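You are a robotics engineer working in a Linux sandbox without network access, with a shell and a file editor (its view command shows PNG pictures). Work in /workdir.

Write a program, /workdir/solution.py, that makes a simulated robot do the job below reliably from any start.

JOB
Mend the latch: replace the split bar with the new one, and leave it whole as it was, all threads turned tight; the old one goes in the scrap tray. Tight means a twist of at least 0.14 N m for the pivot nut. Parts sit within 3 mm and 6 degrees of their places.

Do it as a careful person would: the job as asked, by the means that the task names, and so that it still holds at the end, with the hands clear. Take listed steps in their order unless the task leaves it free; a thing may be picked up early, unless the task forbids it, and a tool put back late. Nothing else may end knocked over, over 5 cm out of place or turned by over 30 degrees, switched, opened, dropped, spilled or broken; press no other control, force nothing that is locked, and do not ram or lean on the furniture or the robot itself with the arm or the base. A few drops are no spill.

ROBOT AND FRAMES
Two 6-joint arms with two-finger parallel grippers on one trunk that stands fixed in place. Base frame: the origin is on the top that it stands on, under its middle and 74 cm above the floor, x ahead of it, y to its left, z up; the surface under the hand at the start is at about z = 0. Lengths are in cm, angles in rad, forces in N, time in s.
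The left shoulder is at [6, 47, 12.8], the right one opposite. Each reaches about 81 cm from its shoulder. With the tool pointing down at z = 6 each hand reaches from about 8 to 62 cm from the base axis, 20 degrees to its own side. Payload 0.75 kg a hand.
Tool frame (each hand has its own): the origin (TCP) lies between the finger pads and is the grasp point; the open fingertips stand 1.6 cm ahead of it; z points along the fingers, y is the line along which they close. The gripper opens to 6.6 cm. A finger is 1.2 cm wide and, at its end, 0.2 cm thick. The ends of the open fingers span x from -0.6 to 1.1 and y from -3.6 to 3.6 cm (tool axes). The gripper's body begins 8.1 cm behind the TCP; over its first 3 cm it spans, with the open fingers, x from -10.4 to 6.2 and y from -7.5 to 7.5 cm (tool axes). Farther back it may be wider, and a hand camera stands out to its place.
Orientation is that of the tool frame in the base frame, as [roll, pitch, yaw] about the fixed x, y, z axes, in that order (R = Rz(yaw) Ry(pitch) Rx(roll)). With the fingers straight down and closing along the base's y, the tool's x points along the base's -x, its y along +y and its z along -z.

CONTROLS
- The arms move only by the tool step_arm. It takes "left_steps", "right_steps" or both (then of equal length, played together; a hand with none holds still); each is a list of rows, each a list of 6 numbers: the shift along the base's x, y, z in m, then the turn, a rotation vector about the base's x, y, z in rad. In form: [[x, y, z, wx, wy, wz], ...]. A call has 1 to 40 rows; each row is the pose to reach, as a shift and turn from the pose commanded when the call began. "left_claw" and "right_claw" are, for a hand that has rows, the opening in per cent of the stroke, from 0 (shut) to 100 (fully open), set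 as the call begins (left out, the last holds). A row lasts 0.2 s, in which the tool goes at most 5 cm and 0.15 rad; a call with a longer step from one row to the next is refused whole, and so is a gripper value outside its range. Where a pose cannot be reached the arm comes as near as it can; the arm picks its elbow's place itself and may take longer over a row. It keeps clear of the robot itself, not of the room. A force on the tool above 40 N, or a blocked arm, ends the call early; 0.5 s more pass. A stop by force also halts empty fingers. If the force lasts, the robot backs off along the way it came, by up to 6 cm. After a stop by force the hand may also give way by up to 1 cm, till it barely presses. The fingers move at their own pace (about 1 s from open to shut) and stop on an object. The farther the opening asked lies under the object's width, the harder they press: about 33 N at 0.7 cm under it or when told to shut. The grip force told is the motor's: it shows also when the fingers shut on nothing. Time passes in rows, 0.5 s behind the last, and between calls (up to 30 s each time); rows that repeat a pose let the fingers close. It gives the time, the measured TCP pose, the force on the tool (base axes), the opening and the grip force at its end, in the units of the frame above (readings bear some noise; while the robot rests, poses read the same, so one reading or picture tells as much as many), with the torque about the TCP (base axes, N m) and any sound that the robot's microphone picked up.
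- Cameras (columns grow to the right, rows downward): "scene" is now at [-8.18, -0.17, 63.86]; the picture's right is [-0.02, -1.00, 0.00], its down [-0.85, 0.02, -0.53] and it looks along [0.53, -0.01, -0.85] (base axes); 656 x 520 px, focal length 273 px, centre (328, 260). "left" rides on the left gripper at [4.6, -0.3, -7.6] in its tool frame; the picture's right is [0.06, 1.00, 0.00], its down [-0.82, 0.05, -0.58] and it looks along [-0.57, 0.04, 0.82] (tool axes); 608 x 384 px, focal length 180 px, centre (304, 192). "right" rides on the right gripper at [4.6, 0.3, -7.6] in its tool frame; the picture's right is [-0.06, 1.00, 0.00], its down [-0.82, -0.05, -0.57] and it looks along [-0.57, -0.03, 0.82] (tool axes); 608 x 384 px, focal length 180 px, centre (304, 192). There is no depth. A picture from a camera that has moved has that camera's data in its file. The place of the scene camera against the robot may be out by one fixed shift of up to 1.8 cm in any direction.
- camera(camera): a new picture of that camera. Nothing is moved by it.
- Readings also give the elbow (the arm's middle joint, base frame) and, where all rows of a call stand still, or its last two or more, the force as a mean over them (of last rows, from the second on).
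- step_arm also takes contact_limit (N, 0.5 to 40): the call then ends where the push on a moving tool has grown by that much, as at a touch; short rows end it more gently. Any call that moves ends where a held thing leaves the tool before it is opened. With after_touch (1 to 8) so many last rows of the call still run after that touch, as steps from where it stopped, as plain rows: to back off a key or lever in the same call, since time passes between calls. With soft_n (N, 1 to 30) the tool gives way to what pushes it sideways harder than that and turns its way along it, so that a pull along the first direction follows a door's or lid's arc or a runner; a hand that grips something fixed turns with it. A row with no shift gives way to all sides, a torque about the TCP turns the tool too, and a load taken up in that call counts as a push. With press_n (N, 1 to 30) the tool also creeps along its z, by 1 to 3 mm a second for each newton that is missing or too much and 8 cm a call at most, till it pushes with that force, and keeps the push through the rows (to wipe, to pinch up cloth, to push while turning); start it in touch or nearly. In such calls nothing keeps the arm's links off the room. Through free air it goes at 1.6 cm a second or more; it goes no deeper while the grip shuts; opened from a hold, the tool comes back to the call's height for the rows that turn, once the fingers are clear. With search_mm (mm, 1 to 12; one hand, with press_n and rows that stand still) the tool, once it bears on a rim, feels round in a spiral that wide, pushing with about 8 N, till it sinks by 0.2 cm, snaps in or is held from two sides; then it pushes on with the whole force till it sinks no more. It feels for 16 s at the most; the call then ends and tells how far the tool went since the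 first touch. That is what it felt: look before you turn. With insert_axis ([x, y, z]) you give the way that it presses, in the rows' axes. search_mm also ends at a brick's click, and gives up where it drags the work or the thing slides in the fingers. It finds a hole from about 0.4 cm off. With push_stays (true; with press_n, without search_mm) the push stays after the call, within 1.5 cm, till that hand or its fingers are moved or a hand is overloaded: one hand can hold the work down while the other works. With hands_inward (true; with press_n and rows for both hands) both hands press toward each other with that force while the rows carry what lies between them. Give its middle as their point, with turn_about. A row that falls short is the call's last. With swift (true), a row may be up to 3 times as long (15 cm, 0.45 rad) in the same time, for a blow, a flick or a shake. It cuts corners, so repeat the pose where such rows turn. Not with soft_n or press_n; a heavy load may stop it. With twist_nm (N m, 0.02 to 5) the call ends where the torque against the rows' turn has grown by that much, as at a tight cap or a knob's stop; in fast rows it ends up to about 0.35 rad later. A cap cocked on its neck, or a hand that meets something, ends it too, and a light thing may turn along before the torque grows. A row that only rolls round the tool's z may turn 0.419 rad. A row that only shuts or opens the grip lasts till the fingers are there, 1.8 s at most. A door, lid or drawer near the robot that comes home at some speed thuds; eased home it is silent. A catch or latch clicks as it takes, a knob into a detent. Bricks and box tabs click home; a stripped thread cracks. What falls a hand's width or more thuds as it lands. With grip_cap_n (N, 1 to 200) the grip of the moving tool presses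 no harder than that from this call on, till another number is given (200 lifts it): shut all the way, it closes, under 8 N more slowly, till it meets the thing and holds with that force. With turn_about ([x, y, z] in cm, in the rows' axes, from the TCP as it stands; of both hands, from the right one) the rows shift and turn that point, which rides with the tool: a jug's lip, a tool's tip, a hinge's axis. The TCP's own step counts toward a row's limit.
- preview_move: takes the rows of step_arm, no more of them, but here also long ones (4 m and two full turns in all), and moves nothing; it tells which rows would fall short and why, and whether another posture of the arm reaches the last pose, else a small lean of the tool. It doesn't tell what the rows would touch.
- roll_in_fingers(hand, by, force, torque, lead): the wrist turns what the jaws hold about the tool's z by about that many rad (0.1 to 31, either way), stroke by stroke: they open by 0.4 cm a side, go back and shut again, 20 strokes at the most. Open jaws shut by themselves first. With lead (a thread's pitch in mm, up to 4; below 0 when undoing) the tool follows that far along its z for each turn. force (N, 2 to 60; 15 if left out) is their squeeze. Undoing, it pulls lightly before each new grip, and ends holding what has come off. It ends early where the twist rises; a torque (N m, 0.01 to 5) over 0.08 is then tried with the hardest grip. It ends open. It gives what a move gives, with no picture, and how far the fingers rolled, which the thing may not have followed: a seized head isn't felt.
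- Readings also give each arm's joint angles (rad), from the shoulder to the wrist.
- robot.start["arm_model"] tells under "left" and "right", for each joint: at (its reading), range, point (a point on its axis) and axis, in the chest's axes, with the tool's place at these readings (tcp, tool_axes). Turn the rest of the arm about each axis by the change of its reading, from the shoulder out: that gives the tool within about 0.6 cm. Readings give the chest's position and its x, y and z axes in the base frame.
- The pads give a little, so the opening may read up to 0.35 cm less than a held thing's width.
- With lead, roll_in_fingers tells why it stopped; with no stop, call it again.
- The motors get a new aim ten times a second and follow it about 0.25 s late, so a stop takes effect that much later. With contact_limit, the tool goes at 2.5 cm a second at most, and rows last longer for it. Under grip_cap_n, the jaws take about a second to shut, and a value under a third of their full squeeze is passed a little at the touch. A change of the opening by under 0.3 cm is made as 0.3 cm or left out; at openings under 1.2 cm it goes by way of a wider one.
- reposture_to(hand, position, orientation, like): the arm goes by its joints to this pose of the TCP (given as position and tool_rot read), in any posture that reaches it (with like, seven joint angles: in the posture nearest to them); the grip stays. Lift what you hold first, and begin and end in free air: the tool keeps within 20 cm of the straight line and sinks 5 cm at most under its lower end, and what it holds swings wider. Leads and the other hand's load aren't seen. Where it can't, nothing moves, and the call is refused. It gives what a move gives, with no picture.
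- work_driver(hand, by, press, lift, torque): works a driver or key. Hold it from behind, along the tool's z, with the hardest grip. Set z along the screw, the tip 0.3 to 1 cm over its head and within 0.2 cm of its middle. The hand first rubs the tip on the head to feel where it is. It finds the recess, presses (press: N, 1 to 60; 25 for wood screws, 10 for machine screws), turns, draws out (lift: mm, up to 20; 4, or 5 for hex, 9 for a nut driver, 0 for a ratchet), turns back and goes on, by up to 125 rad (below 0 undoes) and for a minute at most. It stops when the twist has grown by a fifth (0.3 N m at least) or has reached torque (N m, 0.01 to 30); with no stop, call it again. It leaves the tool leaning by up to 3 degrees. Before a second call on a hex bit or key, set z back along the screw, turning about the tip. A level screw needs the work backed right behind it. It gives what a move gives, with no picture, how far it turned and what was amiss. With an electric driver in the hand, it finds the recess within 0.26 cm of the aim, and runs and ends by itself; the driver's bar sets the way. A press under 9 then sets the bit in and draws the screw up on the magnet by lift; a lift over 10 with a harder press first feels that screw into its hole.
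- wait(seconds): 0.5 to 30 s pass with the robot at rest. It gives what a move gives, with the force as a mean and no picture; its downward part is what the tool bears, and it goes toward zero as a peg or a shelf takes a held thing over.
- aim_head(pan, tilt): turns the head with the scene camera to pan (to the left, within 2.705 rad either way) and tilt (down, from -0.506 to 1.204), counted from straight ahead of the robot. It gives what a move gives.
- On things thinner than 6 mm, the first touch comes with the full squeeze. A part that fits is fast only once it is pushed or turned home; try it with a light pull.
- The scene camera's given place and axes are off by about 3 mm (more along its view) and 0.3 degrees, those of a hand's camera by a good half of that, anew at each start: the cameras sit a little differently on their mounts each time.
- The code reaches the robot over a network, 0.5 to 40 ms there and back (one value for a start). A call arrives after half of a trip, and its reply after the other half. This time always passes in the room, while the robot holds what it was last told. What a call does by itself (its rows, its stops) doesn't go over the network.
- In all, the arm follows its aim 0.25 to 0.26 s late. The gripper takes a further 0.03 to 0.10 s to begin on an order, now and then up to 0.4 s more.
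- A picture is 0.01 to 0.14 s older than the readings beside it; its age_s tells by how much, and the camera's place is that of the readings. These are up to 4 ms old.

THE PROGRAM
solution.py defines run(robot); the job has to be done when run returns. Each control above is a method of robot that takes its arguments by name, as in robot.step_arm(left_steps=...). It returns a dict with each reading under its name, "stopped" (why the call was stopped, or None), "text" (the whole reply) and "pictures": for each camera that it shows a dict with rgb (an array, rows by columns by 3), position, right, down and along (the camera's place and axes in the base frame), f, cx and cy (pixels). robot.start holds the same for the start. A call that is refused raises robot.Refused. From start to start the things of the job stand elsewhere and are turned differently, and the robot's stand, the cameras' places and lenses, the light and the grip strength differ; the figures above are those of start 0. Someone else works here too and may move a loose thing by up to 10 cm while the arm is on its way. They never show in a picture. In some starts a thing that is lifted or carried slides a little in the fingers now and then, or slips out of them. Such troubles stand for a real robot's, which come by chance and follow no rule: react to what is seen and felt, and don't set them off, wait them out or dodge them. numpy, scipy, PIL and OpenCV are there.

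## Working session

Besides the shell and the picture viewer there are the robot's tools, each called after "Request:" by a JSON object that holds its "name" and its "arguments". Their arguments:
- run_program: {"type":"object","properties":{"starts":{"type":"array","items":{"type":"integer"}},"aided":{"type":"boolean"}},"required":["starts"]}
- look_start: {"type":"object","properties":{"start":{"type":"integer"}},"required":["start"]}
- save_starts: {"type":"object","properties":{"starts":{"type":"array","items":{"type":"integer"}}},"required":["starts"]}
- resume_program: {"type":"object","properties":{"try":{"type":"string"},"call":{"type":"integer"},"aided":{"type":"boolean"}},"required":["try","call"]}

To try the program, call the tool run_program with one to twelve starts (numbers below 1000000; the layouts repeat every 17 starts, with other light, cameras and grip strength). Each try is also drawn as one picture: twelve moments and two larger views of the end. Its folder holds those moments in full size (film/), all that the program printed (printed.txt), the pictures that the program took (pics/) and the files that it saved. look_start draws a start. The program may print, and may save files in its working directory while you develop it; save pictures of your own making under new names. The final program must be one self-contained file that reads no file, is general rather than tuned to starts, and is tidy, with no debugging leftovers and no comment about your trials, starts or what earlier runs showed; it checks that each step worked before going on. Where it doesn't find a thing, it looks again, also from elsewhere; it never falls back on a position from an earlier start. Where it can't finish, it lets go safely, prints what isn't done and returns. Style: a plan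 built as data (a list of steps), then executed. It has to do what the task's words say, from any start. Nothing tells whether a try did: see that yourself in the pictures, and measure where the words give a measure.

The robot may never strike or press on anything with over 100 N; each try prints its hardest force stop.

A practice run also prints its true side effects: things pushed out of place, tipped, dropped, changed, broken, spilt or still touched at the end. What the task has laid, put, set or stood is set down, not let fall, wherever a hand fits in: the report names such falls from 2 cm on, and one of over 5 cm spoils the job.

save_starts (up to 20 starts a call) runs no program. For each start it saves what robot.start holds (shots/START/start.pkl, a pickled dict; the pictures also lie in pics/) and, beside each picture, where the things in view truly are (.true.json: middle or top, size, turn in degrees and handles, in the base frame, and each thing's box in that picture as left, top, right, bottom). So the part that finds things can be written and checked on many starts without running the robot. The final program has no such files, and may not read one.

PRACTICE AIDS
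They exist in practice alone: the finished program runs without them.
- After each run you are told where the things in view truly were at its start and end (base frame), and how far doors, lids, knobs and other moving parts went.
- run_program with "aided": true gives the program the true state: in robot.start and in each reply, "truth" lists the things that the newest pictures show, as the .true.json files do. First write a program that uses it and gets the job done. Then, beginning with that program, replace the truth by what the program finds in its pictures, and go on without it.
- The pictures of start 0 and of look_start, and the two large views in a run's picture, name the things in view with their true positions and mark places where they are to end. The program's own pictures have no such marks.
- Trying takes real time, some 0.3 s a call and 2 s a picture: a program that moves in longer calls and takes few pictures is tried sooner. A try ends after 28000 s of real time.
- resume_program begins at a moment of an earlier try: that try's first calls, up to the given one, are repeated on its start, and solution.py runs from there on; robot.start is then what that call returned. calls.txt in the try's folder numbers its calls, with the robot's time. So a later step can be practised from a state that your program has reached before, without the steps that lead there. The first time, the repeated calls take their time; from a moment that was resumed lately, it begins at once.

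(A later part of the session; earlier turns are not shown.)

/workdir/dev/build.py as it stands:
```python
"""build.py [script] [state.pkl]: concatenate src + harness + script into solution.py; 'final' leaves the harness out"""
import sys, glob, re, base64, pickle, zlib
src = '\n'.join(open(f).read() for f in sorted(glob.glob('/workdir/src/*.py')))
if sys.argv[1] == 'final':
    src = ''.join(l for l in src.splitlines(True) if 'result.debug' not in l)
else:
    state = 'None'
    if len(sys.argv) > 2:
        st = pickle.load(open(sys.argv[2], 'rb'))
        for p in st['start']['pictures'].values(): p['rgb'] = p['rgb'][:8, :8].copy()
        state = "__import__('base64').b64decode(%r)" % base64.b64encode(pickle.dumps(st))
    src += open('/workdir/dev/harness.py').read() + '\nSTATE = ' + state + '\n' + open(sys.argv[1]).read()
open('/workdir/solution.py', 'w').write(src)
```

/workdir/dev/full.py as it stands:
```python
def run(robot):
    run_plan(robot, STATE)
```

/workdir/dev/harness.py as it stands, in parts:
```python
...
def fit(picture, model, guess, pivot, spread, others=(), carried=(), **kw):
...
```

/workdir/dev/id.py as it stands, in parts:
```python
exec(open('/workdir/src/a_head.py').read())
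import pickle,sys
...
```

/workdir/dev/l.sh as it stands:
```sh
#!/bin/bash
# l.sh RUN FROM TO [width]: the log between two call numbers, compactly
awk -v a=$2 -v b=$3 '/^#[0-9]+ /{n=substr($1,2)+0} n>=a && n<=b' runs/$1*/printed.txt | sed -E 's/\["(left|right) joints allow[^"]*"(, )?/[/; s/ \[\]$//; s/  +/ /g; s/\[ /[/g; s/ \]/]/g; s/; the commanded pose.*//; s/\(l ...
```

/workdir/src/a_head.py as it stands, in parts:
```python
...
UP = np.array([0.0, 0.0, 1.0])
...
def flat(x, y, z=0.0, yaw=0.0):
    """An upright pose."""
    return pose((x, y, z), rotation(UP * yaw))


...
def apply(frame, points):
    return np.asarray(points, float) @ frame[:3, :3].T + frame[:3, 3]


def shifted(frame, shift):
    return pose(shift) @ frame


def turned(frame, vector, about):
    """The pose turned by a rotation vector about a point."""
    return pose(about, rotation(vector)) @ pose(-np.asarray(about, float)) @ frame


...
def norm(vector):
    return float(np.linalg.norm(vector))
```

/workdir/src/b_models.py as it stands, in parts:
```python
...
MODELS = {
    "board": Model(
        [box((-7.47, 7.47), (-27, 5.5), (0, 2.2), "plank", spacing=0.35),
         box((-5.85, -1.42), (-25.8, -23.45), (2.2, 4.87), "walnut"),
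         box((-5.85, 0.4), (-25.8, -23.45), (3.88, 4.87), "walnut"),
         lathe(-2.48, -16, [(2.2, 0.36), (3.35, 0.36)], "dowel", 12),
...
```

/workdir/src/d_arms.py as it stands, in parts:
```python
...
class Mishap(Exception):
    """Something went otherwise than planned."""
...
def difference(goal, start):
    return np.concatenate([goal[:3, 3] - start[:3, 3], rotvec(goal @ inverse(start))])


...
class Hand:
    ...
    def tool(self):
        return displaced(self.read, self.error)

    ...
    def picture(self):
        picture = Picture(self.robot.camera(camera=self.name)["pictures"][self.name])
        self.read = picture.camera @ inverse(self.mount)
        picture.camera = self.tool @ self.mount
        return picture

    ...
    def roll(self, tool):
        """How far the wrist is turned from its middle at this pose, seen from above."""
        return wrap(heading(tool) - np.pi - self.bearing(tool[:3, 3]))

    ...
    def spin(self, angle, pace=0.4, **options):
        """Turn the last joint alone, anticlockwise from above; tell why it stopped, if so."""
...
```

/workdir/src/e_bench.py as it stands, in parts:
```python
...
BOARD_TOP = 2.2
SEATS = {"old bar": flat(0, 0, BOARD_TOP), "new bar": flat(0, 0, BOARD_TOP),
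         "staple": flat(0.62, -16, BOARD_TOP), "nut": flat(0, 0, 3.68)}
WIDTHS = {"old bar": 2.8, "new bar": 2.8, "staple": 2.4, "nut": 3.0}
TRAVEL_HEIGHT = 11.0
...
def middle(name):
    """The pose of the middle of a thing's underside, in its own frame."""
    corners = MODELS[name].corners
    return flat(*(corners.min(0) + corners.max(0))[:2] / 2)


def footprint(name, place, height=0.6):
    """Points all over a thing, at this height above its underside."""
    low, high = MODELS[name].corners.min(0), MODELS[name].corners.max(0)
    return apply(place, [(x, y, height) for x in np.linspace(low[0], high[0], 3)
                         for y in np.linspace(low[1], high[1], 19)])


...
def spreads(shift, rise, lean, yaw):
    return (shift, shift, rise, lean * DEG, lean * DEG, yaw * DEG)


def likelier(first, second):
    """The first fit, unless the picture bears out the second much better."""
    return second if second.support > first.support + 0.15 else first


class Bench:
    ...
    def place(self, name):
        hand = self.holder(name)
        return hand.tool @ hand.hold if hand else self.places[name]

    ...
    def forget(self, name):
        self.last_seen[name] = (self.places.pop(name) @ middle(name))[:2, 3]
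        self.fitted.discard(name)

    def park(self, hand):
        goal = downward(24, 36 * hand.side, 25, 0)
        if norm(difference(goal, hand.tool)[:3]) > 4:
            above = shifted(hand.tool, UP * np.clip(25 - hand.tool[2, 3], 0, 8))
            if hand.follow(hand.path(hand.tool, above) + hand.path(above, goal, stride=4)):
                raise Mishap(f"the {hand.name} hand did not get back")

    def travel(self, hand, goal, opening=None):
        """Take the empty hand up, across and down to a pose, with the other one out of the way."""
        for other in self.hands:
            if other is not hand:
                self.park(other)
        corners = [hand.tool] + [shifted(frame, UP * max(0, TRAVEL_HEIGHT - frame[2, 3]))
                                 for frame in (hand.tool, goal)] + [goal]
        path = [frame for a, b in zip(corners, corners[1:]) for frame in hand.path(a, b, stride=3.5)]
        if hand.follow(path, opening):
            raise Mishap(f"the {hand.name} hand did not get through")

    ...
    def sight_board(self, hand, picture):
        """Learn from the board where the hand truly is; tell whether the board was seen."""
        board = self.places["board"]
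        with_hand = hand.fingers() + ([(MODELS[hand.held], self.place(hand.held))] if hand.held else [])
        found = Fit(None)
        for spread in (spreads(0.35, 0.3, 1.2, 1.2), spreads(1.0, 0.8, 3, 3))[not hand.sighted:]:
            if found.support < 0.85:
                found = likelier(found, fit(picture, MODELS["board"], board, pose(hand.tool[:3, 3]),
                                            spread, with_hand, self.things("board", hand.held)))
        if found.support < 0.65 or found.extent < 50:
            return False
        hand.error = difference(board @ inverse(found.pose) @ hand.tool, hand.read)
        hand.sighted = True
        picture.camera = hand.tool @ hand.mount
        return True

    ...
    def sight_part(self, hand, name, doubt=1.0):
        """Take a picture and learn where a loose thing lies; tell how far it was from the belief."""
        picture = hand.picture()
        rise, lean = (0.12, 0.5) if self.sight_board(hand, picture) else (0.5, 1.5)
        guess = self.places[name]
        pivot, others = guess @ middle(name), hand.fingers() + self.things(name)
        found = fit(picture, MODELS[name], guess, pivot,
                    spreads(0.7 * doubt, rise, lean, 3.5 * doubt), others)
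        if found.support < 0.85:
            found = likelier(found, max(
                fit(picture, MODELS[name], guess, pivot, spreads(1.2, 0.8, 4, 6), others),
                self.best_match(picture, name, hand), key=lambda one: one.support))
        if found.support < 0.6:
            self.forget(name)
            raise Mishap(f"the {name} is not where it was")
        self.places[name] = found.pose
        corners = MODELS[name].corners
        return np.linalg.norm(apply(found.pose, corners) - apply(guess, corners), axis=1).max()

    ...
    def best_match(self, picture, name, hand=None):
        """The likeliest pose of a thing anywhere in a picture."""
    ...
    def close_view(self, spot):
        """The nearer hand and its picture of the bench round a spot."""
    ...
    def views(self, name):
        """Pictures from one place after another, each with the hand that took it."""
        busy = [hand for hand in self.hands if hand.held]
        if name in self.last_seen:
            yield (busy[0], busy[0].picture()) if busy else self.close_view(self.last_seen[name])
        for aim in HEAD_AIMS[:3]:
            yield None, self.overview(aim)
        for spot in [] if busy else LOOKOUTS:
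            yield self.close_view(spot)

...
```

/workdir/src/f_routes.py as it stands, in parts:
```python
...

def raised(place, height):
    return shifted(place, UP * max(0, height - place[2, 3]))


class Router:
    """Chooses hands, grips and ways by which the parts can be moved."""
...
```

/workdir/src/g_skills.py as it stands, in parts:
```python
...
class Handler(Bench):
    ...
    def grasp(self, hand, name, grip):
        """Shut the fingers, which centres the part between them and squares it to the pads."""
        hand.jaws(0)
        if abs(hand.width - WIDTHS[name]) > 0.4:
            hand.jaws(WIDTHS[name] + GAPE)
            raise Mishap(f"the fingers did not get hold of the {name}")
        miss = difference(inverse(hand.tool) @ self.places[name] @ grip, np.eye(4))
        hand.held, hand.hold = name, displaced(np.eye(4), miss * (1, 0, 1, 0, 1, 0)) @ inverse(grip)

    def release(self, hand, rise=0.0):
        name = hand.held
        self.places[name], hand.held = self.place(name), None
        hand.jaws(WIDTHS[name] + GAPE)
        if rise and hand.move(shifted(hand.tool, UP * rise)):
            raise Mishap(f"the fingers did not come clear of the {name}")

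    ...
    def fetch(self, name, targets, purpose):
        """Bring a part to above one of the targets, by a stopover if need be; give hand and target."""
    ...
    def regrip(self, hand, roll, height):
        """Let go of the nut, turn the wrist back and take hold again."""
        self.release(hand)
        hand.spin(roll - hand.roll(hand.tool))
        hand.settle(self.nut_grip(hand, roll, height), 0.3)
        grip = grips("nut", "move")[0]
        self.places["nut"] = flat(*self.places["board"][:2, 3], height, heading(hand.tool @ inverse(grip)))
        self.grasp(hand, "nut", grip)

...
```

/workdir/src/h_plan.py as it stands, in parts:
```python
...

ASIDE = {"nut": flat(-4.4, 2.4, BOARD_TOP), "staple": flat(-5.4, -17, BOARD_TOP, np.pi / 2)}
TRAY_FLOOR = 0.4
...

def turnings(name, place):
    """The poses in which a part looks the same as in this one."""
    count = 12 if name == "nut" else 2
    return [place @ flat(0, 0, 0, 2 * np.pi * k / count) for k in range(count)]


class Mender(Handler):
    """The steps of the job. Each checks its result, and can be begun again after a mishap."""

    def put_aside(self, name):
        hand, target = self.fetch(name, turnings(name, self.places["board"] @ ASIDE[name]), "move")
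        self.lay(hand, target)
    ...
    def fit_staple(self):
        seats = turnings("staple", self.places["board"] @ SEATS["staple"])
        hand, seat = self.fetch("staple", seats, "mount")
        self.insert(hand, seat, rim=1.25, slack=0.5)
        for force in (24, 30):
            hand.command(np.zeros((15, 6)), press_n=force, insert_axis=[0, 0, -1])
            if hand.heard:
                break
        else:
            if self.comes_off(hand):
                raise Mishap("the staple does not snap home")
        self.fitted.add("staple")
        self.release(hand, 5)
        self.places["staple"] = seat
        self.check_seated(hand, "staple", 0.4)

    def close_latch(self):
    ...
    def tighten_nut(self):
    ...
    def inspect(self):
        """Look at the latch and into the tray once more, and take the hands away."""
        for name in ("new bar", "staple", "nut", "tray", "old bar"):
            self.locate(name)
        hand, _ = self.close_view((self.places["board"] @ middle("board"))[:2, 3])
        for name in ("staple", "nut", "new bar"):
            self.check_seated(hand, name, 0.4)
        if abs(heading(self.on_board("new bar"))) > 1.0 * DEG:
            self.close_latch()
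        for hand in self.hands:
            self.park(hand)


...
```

```bash
cd /workdir && python3 - <<'E'
import re
def sub(f,a,b,n=1):
    s=open(f).read(); assert s.count(a)>=1,(f,a); open(f,'w').write(s.replace(a,b) if n==0 else s.replace(a,b,n))
e='src/e_bench.py'; g='src/g_skills.py'; h='src/h_plan.py'; d='src/d_arms.py'
sub(e,'"nut": 3.0}','"nut": 3.2}')
sub(g,'if abs(hand.width - WIDTHS[name]) > 0.4:','if abs(hand.width / WIDTHS[name] - 1) > 0.18:')
sub(h,'''def turnings(name, place):
    """The poses in which a part looks the same as in this one."""
    count = 12 if name == "nut" else 2
    return [place @ flat(0, 0, 0, 2 * np.pi * k / count) for k in range(count)]


''','')
sub(e,'''def footprint(''','''def turnings(name, place):
    """The poses in which a thing looks the same as in this one."""
    count = {"nut": 12, "staple": 2, "tray": 2}.get(name, 1)
    return [place @ flat(0, 0, 0, 2 * np.pi * k / count) for k in range(count)]


def nearest_turning(name, place, reference):
    return min(turnings(name, place), key=lambda one: norm(difference(one, reference)[3:]))


def footprint(''')
sub(e,"self.last_seen[name] = (self.places.pop(name) @ middle(name))[:2, 3]","self.last_seen[name] = self.places.pop(name)")
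sub(e,'''            yield (busy[0], busy[0].picture()) if busy else self.close_view(self.last_seen[name])''',
'''            spot = (self.last_seen[name] @ middle(name))[:2, 3]
            yield (busy[0], busy[0].picture()) if busy else self.close_view(spot)''')
sub(e,'''                self.places[name] = found.pose
                if name in SEATS''','''                self.places[name] = nearest_turning(name, found.pose, self.last_seen.get(name, found.pose))
                if name in SEATS''')
sub(e,'''        if found.support < 0.85:
            found = likelier(found, max(
                fit(picture, MODELS[name], guess, pivot, spreads(1.2, 0.8, 4, 6), others),
                self.best_match(picture, name, hand), key=lambda one: one.support))
''','''        if found.support < 0.85:
            found = likelier(found, fit(picture, MODELS[name], guess, pivot,
                                        spreads(1.2, 0.8, 4, 6), others))
        if found.support < (0.6 if name in self.fitted else 0.8):
            found = likelier(found, self.best_match(picture, name, hand))
''')
sub(e,'''        self.places[name] = found.pose
        corners = MODELS[name].corners
        return np.linalg.norm(apply(found.pose, corners) - apply(guess, corners), axis=1).max()''',
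'''        self.places[name] = nearest_turning(name, found.pose, guess)
        return np.linalg.norm(apply(self.places[name] - guess, MODELS[name].corners), axis=1).max()''')
sub(e,'''            above = shifted(hand.tool, UP * np.clip(25 - hand.tool[2, 3], 0, 8))
''','''            above = raised(hand.tool, TRAVEL_HEIGHT + 2)
''')
sub(e,'''        corners = [hand.tool] + [shifted(frame, UP * max(0, TRAVEL_HEIGHT - frame[2, 3]))
                                 for frame in (hand.tool, goal)] + [goal]
''','''        corners = [hand.tool, raised(hand.tool, TRAVEL_HEIGHT), raised(goal, TRAVEL_HEIGHT), goal]
''')
sub('src/f_routes.py','''def raised(place, height):
    return shifted(place, UP * max(0, height - place[2, 3]))


''','')
sub('src/a_head.py','''def turned(''','''def raised(frame, height):
    """The pose lifted to at least this height."""
    return shifted(frame, UP * max(0, height - frame[2, 3]))


def turned(''')
sub(h,'flat(-5.4, -17, BOARD_TOP','flat(-5.4, -13, BOARD_TOP')
sub(h,'''        seats = turnings("staple", self.places["board"] @ SEATS["staple"])
        hand, seat = self.fetch("staple", seats, "mount")
''','''        hand, seat = self.fetch("staple", [self.places["board"] @ SEATS["staple"]], "mount")
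''')
E
dev/l.sh 022_start2 9 62 200 | grep -v "^ fit"
```

```text
#9 l t21 11x[13.43 -17.48 -13.61 0.02 -0. -0.8] {'left_claw': 68.18181818181819} p [36.79, 19.08, 11.32] r [3.14, -0.009, 2.355] F [-4.6, 5.0, -1.0] T [-0.02, -0.05, 0.06] w 4.51 
#10 camera left new bar[24.6, 13.2, 2.0] y88.0 t0 staple[38.3, 2.0, 3.6] y-90.0 t0 nut[37.7, 18.0, 4.9] y-90.0 t0 split bar[37.7, 6.0, 4.2] y-90.0 t0
#11 l t22 3x[0.34 -1.43 -2.49 0. -0.04 -0.] p [37.49, 17.42, 9.4] r [3.113, 0.033, 2.342] F [0.8, -0.9, 2.2] T [0.03, 0.11, -0.07] w 4.51 
#12 camera left new bar[24.6, 13.2, 2.0] y88.0 t0 staple[38.3, 2.0, 3.6] y-90.0 t0 nut[37.7, 18.0, 4.9] y-90.0 t0 split bar[37.7, 6.0, 4.2] y-90.0 t0
#13 l t25 3x[-0.06 0.05 -3.53 0. -0. 0.] {'contact_limit': 20} p [37.43, 17.49, 5.75] r [3.108, 0.029, 2.347] F [1.5, -0.3, 2.0] T [0.03, 0.09, -0.06] w 4.51 
#14 l t26 1x[0. 0. 0. 0. 0. 0.] {'left_claw': 0.0} p [37.5, 17.56, 5.69] r [3.106, 0.031, 2.347] F [1.3, -0.1, 5.8] T [0.06, 0.07, 0.01] w 3.08 
#15 l t28 8x[0. 0. 0. -0.14 0. 2.8] p [37.6, 17.33, 5.75] r [-3.091, -0.019, -1.138] F [2.4, -0.1, 0.7] T [-0.15, -0.14, -0.12] w 3.08 
#16 l t29 1x[0. 0. 0. 0. 0. 0.] {'left_claw': 68.18181818181819} p [37.49, 17.46, 5.65] r [-3.096, -0.009, -1.128] F [0.8, -1.8, 2.4] T [0.01, 0.04, -0.07] w 4.49 
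#17 l t33 14x[0. 0. 0. 0.31 0.01 -5.49] p [37.01, 17.72, 5.2] r [-3.115, -0.021, -0.34] F [-4.0, 3.9, -1.1] T [-0.01, -0.07, 0.05] w 4.49 
#18 l t34 2x[1.21 -0.51 2.05 -0.05 -0.05 0.] p [37.87, 17.19, 6.46] r [-3.134, -0.066, -0.346] F [-0.1, -1.0, -3.4] T [0.06, 0.0, 0.06] w 4.49 
#19 l t34 2x[-0.89 0.15 -1.37 0.03 0.03 -0.01] p [37.64, 17.2, 6.37] r [-3.138, -0.055, -0.351] F [1.6, -1.8, 1.9] T [0.02, -0.04, 0.06] w 4.49 
#20 l t35 2x[-0.2 0.23 -0.44 0.01 0.01 0.] p [37.51, 17.45, 6.09] r [-3.131, -0.049, -0.353] F [1.4, -1.1, 2.0] T [0.0, 0.03, -0.02] w 4.49 
#21 l t36 1x[0. 0. 0. 0. 0. 0.] {'left_claw': 0.0} p [37.49, 17.51, 6.02] r [-3.128, -0.049, -0.353] F [1.8, -1.7, 5.5] T [0.06, 0.08, 0.02] w 3.09 
#22 l t40 14x[0. 0. 0. -0.29 0.02 5.5] p [37.56, 17.55, 6.1] r [-3.101, -0.014, -1.142] F [-0.1, 1.1, 10.8] T [0.24, 0.2, -0.14] w 3.09 
#23 l t41 1x[0. 0. 0. 0. 0. 0.] {'left_claw': 68.18181818181819} p [37.58, 17.4, 5.96] r [-3.103, -0.023, -1.133] F [1.1, -0.4, 2.3] T [0.08, 0.04, -0.11] w 4.51 
#24 l t44 14x[0. 0. 0. 0.26 -0.05 -5.49] p [37.5, 17.59, 5.63] r [-3.122, -0.033, -0.326] F [-1.2, 1.1, 0.2] T [-0.04, -0.1, 0.06] w 4.51 
#25 l t45 1x[0. 0. 0. 0. 0. 0.] {'left_claw': 0.0} p [37.45, 17.52, 5.65] r [-3.126, -0.031, -0.338] F [3.0, -3.6, 4.6] T [0.15, 0.17, 0.05] w 3.47 
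#26 l t46 1x[0. 0. 0. 0. 0. 0.] {'left_claw': 68.18181818181819} p [37.52, 17.55, 5.63] r [-3.122, -0.035, -0.34] F [0.9, 0.2, 0.8] T [-0.06, 0.02, 0.04] w 4.47 
Mishap: the fingers did not get hold of the nut
#27 l t47 4x[0.29 -0.36 6.59 -0.02 -0.02 0.] p [37.67, 17.26, 11.07] r [-3.128, -0.037, -0.335] F [1.0, -0.6, -2.8] T [-0.03, -0.11, 0.09] w 4.47 
#28 l t53 26x[-0.26 0.21 0.85 -0.17 0.05 2.8] {'left_claw': 68.18181818181819} p [37.35, 17.44, 12.38] r [3.098, 0.011, 2.461] F [-0.9, 2.5, -3.0] T [-0.04, -0.06, -0.11] w 4.47 
#29 l t54 5x[0.04 0.04 -0.35 -0.05 -0.01 0.36] {'left_claw': 68.18181818181819} p [37.4, 16.96, 12.18] r [3.131, 0.044, 2.82] F [5.6, -5.1, 0.5] T [0.03, 0.05, -0.07] w 4.47 
#30 camera left new bar[24.6, 13.2, 2.0] y88.0 t0 staple[38.3, 2.0, 3.6] y-90.0 t0 nut[37.7, 18.0, 5.1] y25.0 t0 split bar[37.7, 6.0, 4.2] y-90.0 t0
#31 l t56 3x[0.02 0.54 -3.58 0.02 0.01 -0.] p [37.47, 17.6, 9.6] r [3.123, 0.05, 2.822] F [-0.3, -0.6, 2.3] T [-0.01, 0.08, -0.02] w 4.47 
#32 camera left new bar[24.6, 13.2, 2.0] y88.0 t0 staple[38.3, 2.0, 3.6] y-90.0 t0 nut[37.7, 18.0, 5.1] y25.0 t0 split bar[37.7, 6.0, 4.2] y-90.0 t0
#33 l t59 3x[-0.14 -0.05 -3.67 -0. 0. -0.01] {'contact_limit': 20} p [37.22, 17.81, 5.71] r [3.124, 0.044, 2.819] F [-0.8, -1.1, 1.5] T [0.07, 0.02, 0.07] w 4.47 
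#34 l t60 2x[0.11 -0.51 0.34 -0.01 -0.01 -0.01] p [37.3, 17.73, 5.81] r [3.124, 0.044, 2.817] F [-4.7, 4.9, 0.7] T [-0.04, -0.09, 0.11] w 4.47 
#35 l t60 2x[0.15 -0.29 0.24 -0.01 -0.01 -0.] p [37.41, 17.49, 5.98] r [3.129, 0.045, 2.815] F [-4.6, 3.9, 0.0] T [0.05, 0.0, 0.07] w 4.47 
#36 l t61 1x[0. 0. 0. 0. 0. 0.] {'left_claw': 0.0} p [37.51, 17.51, 6.0] r [3.128, 0.049, 2.815] F [-3.5, 5.9, 0.0] T [-0.06, -0.05, -0.06] w 3.08 
#37 l t63 6x[0. 0. 0. -0.16 0.04 2.33] p [37.6, 17.4, 6.04] r [-3.093, -0.014, -1.143] F [-4.4, 6.3, -0.2] T [-0.09, -0.13, -0.06] w 3.08 
#38 l t64 1x[0. 0. 0. 0. 0. 0.] {'left_claw': 68.18181818181819} p [37.58, 17.36, 6.04] r [-3.093, -0.016, -1.131] F [-1.9, 2.9, -0.5] T [0.04, 0.05, -0.06] w 4.49 
#39 l t67 14x[0. 0. 0. 0.34 -0.02 -5.49] p [37.58, 17.01, 5.86] r [-3.112, -0.049, -0.336] F [4.5, -4.2, 0.1] T [0.04, 0.11, 0.05] w 4.49 
#40 l t68 2x[-0.12 0.89 0.8 -0.02 -0. -0.] p [37.28, 17.68, 6.4] r [-3.124, -0.051, -0.351] F [5.0, -5.8, -0.6] T [0.04, -0.03, 0.05] w 4.49 
#41 l t69 2x[0.3 -0.36 -0.55 -0. 0. 0.01] p [37.41, 17.55, 6.4] r [-3.133, -0.058, -0.347] F [-1.6, 0.7, 1.5] T [0.05, 0.02, -0.03] w 4.49 
#42 l t70 1x[0. 0. 0. 0. 0. 0.] {'left_claw': 0.0} p [37.46, 17.52, 6.4] r [-3.135, -0.06, -0.345] F [-2.6, 1.3, 0.5] T [0.13, -0.23, -0.03] w 3.09 
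#43 l t74 14x[0. 0. 0. -0.39 0.15 5.48] p [37.56, 17.59, 6.42] r [-3.098, -0.035, -1.145] F [-0.7, 0.3, 4.9] T [0.18, -0.06, -0.12] w 3.09 
#44 l t74 1x[0. 0. 0. 0. 0. 0.] {'left_claw': 68.18181818181819} p [37.64, 17.48, 6.43] r [-3.094, -0.042, -1.133] F [-0.1, 0.4, 2.2] T [0.03, 0.05, -0.05] w 4.49 
#45 l t78 14x[0. 0. 0. 0.4 -0.17 -5.48] p [37.64, 17.52, 6.4] r [-3.138, -0.061, -0.332] F [-1.6, 1.0, 1.2] T [0.08, -0.02, 0.03] w 4.49 
#46 l t80 1x[0. 0. 0. 0. 0. 0.] {'left_claw': 0.0} p [37.63, 17.5, 6.39] r [3.14, -0.059, -0.34] F [-0.6, 0.3, 2.1] T [-0.17, 0.08, 0.03] w 3.06 
#47 l t83 14x[0. 0. 0. -0.36 0.18 5.48] p [37.62, 17.39, 6.4] r [-3.103, -0.042, -1.143] F [2.3, -2.7, 4.7] T [0.18, -0.07, -0.08] w 3.04 
#48 l t84 1x[0. 0. 0. 0. 0. 0.] {'left_claw': 68.18181818181819} p [37.61, 17.4, 6.35] r [-3.101, -0.044, -1.14] F [0.5, -0.7, 0.6] T [-0.03, -0.06, -0.11] w 4.54 
#49 l t87 14x[0. 0. 0. 0.32 -0.15 -5.48] p [37.93, 17.55, 6.12] r [-3.133, -0.054, -0.328] F [2.7, -2.1, 0.3] T [0.06, 0.0, 0.03] w 4.54 
#50 l t88 2x[-0.97 -0.18 0.76 0. -0.01 -0.03] p [36.95, 17.36, 6.53] r [-3.129, -0.054, -0.358] F [5.8, -5.2, -1.4] T [-0.07, -0.02, 0.05] w 4.54 
#51 l t89 2x[0.5 0.15 -0.53 0.01 0.01 0.01] p [36.97, 17.47, 6.52] r [-3.124, -0.054, -0.361] F [-4.2, 3.0, -0.1] T [-0.08, 0.02, 0.06] w 4.54 
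#52 l t90 2x[0.48 -0.03 -0.2 -0. 0. 0.01] p [37.47, 17.57, 6.33] r [-3.126, -0.051, -0.353] F [-5.3, 3.5, -1.2] T [-0.08, -0.09, 0.07] w 4.54 
#53 l t91 1x[0. 0. 0. 0. 0. 0.] {'left_claw': 0.0} p [37.5, 17.53, 6.33] r [-3.128, -0.053, -0.353] F [-2.9, 1.6, 1.9] T [0.11, -0.04, -0.05] w 3.06 
#54 l t94 14x[0. 0. 0. -0.37 0.1 5.49] p [37.58, 17.52, 6.39] r [-3.096, -0.023, -1.139] F [-4.2, 2.2, 3.3] T [0.08, -0.06, -0.1] w 3.01 
#55 l t96 5x[0. 0. 0. 0. 0. 0.] {'press_n': 4, 'insert_axis': [0, 0, 1]} p [37.58, 17.52, 6.41] r [-3.096, -0.019, -1.129] F [-1.7, 0.9, -11.4] T [-0.15, -0.29, -0.04] w 3.01 
#56 l t97 1x[0. 0. 0. 0. 0. 0.] {'left_claw': 68.18181818181819} p [37.49, 17.6, 6.58] r [-3.1, -0.01, -1.128] F [-2.2, 2.5, -1.6] T [-0.02, -0.08, -0.09] w 4.51 
#57 l t100 14x[0. 0. 0. 0.29 -0.01 -5.49] p [37.93, 17.49, 6.49] r [-3.103, -0.044, -0.337] F [4.9, -3.6, -1.5] T [0.0, -0.03, 0.08] w 4.51 
#58 l t101 2x[-0.69 0.08 0.5 -0.04 -0.01 -0.01] p [37.18, 17.5, 7.01] r [-3.138, -0.061, -0.346] F [5.7, -6.4, -0.1] T [0.11, 0.04, 0.04] w 4.51 
#59 l t102 2x[0.5 0.17 -0.57 0.01 0.01 0.01] p [37.29, 17.73, 6.99] r [-3.133, -0.059, -0.347] F [-5.4, 3.3, -0.8] T [-0.11, 0.02, 0.08] w 4.51 
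#60 l t103 2x[-0.04 -0.5 -0.56 0.01 0.01 -0.] p [37.52, 17.53, 6.57] r [-3.129, -0.051, -0.347] F [-4.6, 4.7, 0.0] T [-0.07, -0.04, -0.08] w 4.51 
#61 l t105 1x[0. 0. 0. 0. 0. 0.] {'left_claw': 0.0} p [37.55, 17.5, 6.57] r [-3.129, -0.052, -0.347] F [-2.9, 4.1, 1.8] T [-0.04, 0.03, -0.03] w 3.06 
#62 l t108 14x[0. 0. 0. -0.37 0.1 5.49] p [37.55, 17.53, 6.64] r [-3.093, -0.023, -1.143] F [-2.6, 3.6, 4.0] T [0.11, -0.26, -0.14] w 3.06 
```

```bash
cd /workdir && python3 - <<'E'
def sub(f,a,b,n=1):
    s=open(f).read(); assert s.count(a)>=1,(f,a); open(f,'w').write(s.replace(a,b) if n==0 else s.replace(a,b,n))
e='src/e_bench.py'; g='src/g_skills.py'; h='src/h_plan.py'; d='src/d_arms.py'
sub(g,'''        self.release(hand)
        hand.spin(roll - hand.roll(hand.tool))
''','''        self.release(hand, 0.8)
        hand.spin(roll - hand.roll(hand.tool))
''')
sub(h,'''            self.close_latch()
        for hand''','''            self.close_latch()
            self.tighten_nut()
            raise Mishap("the latch had come open, and was closed again")
        for hand''')
E
python3 dev/build.py dev/full.py
```

```text
(no output)
```

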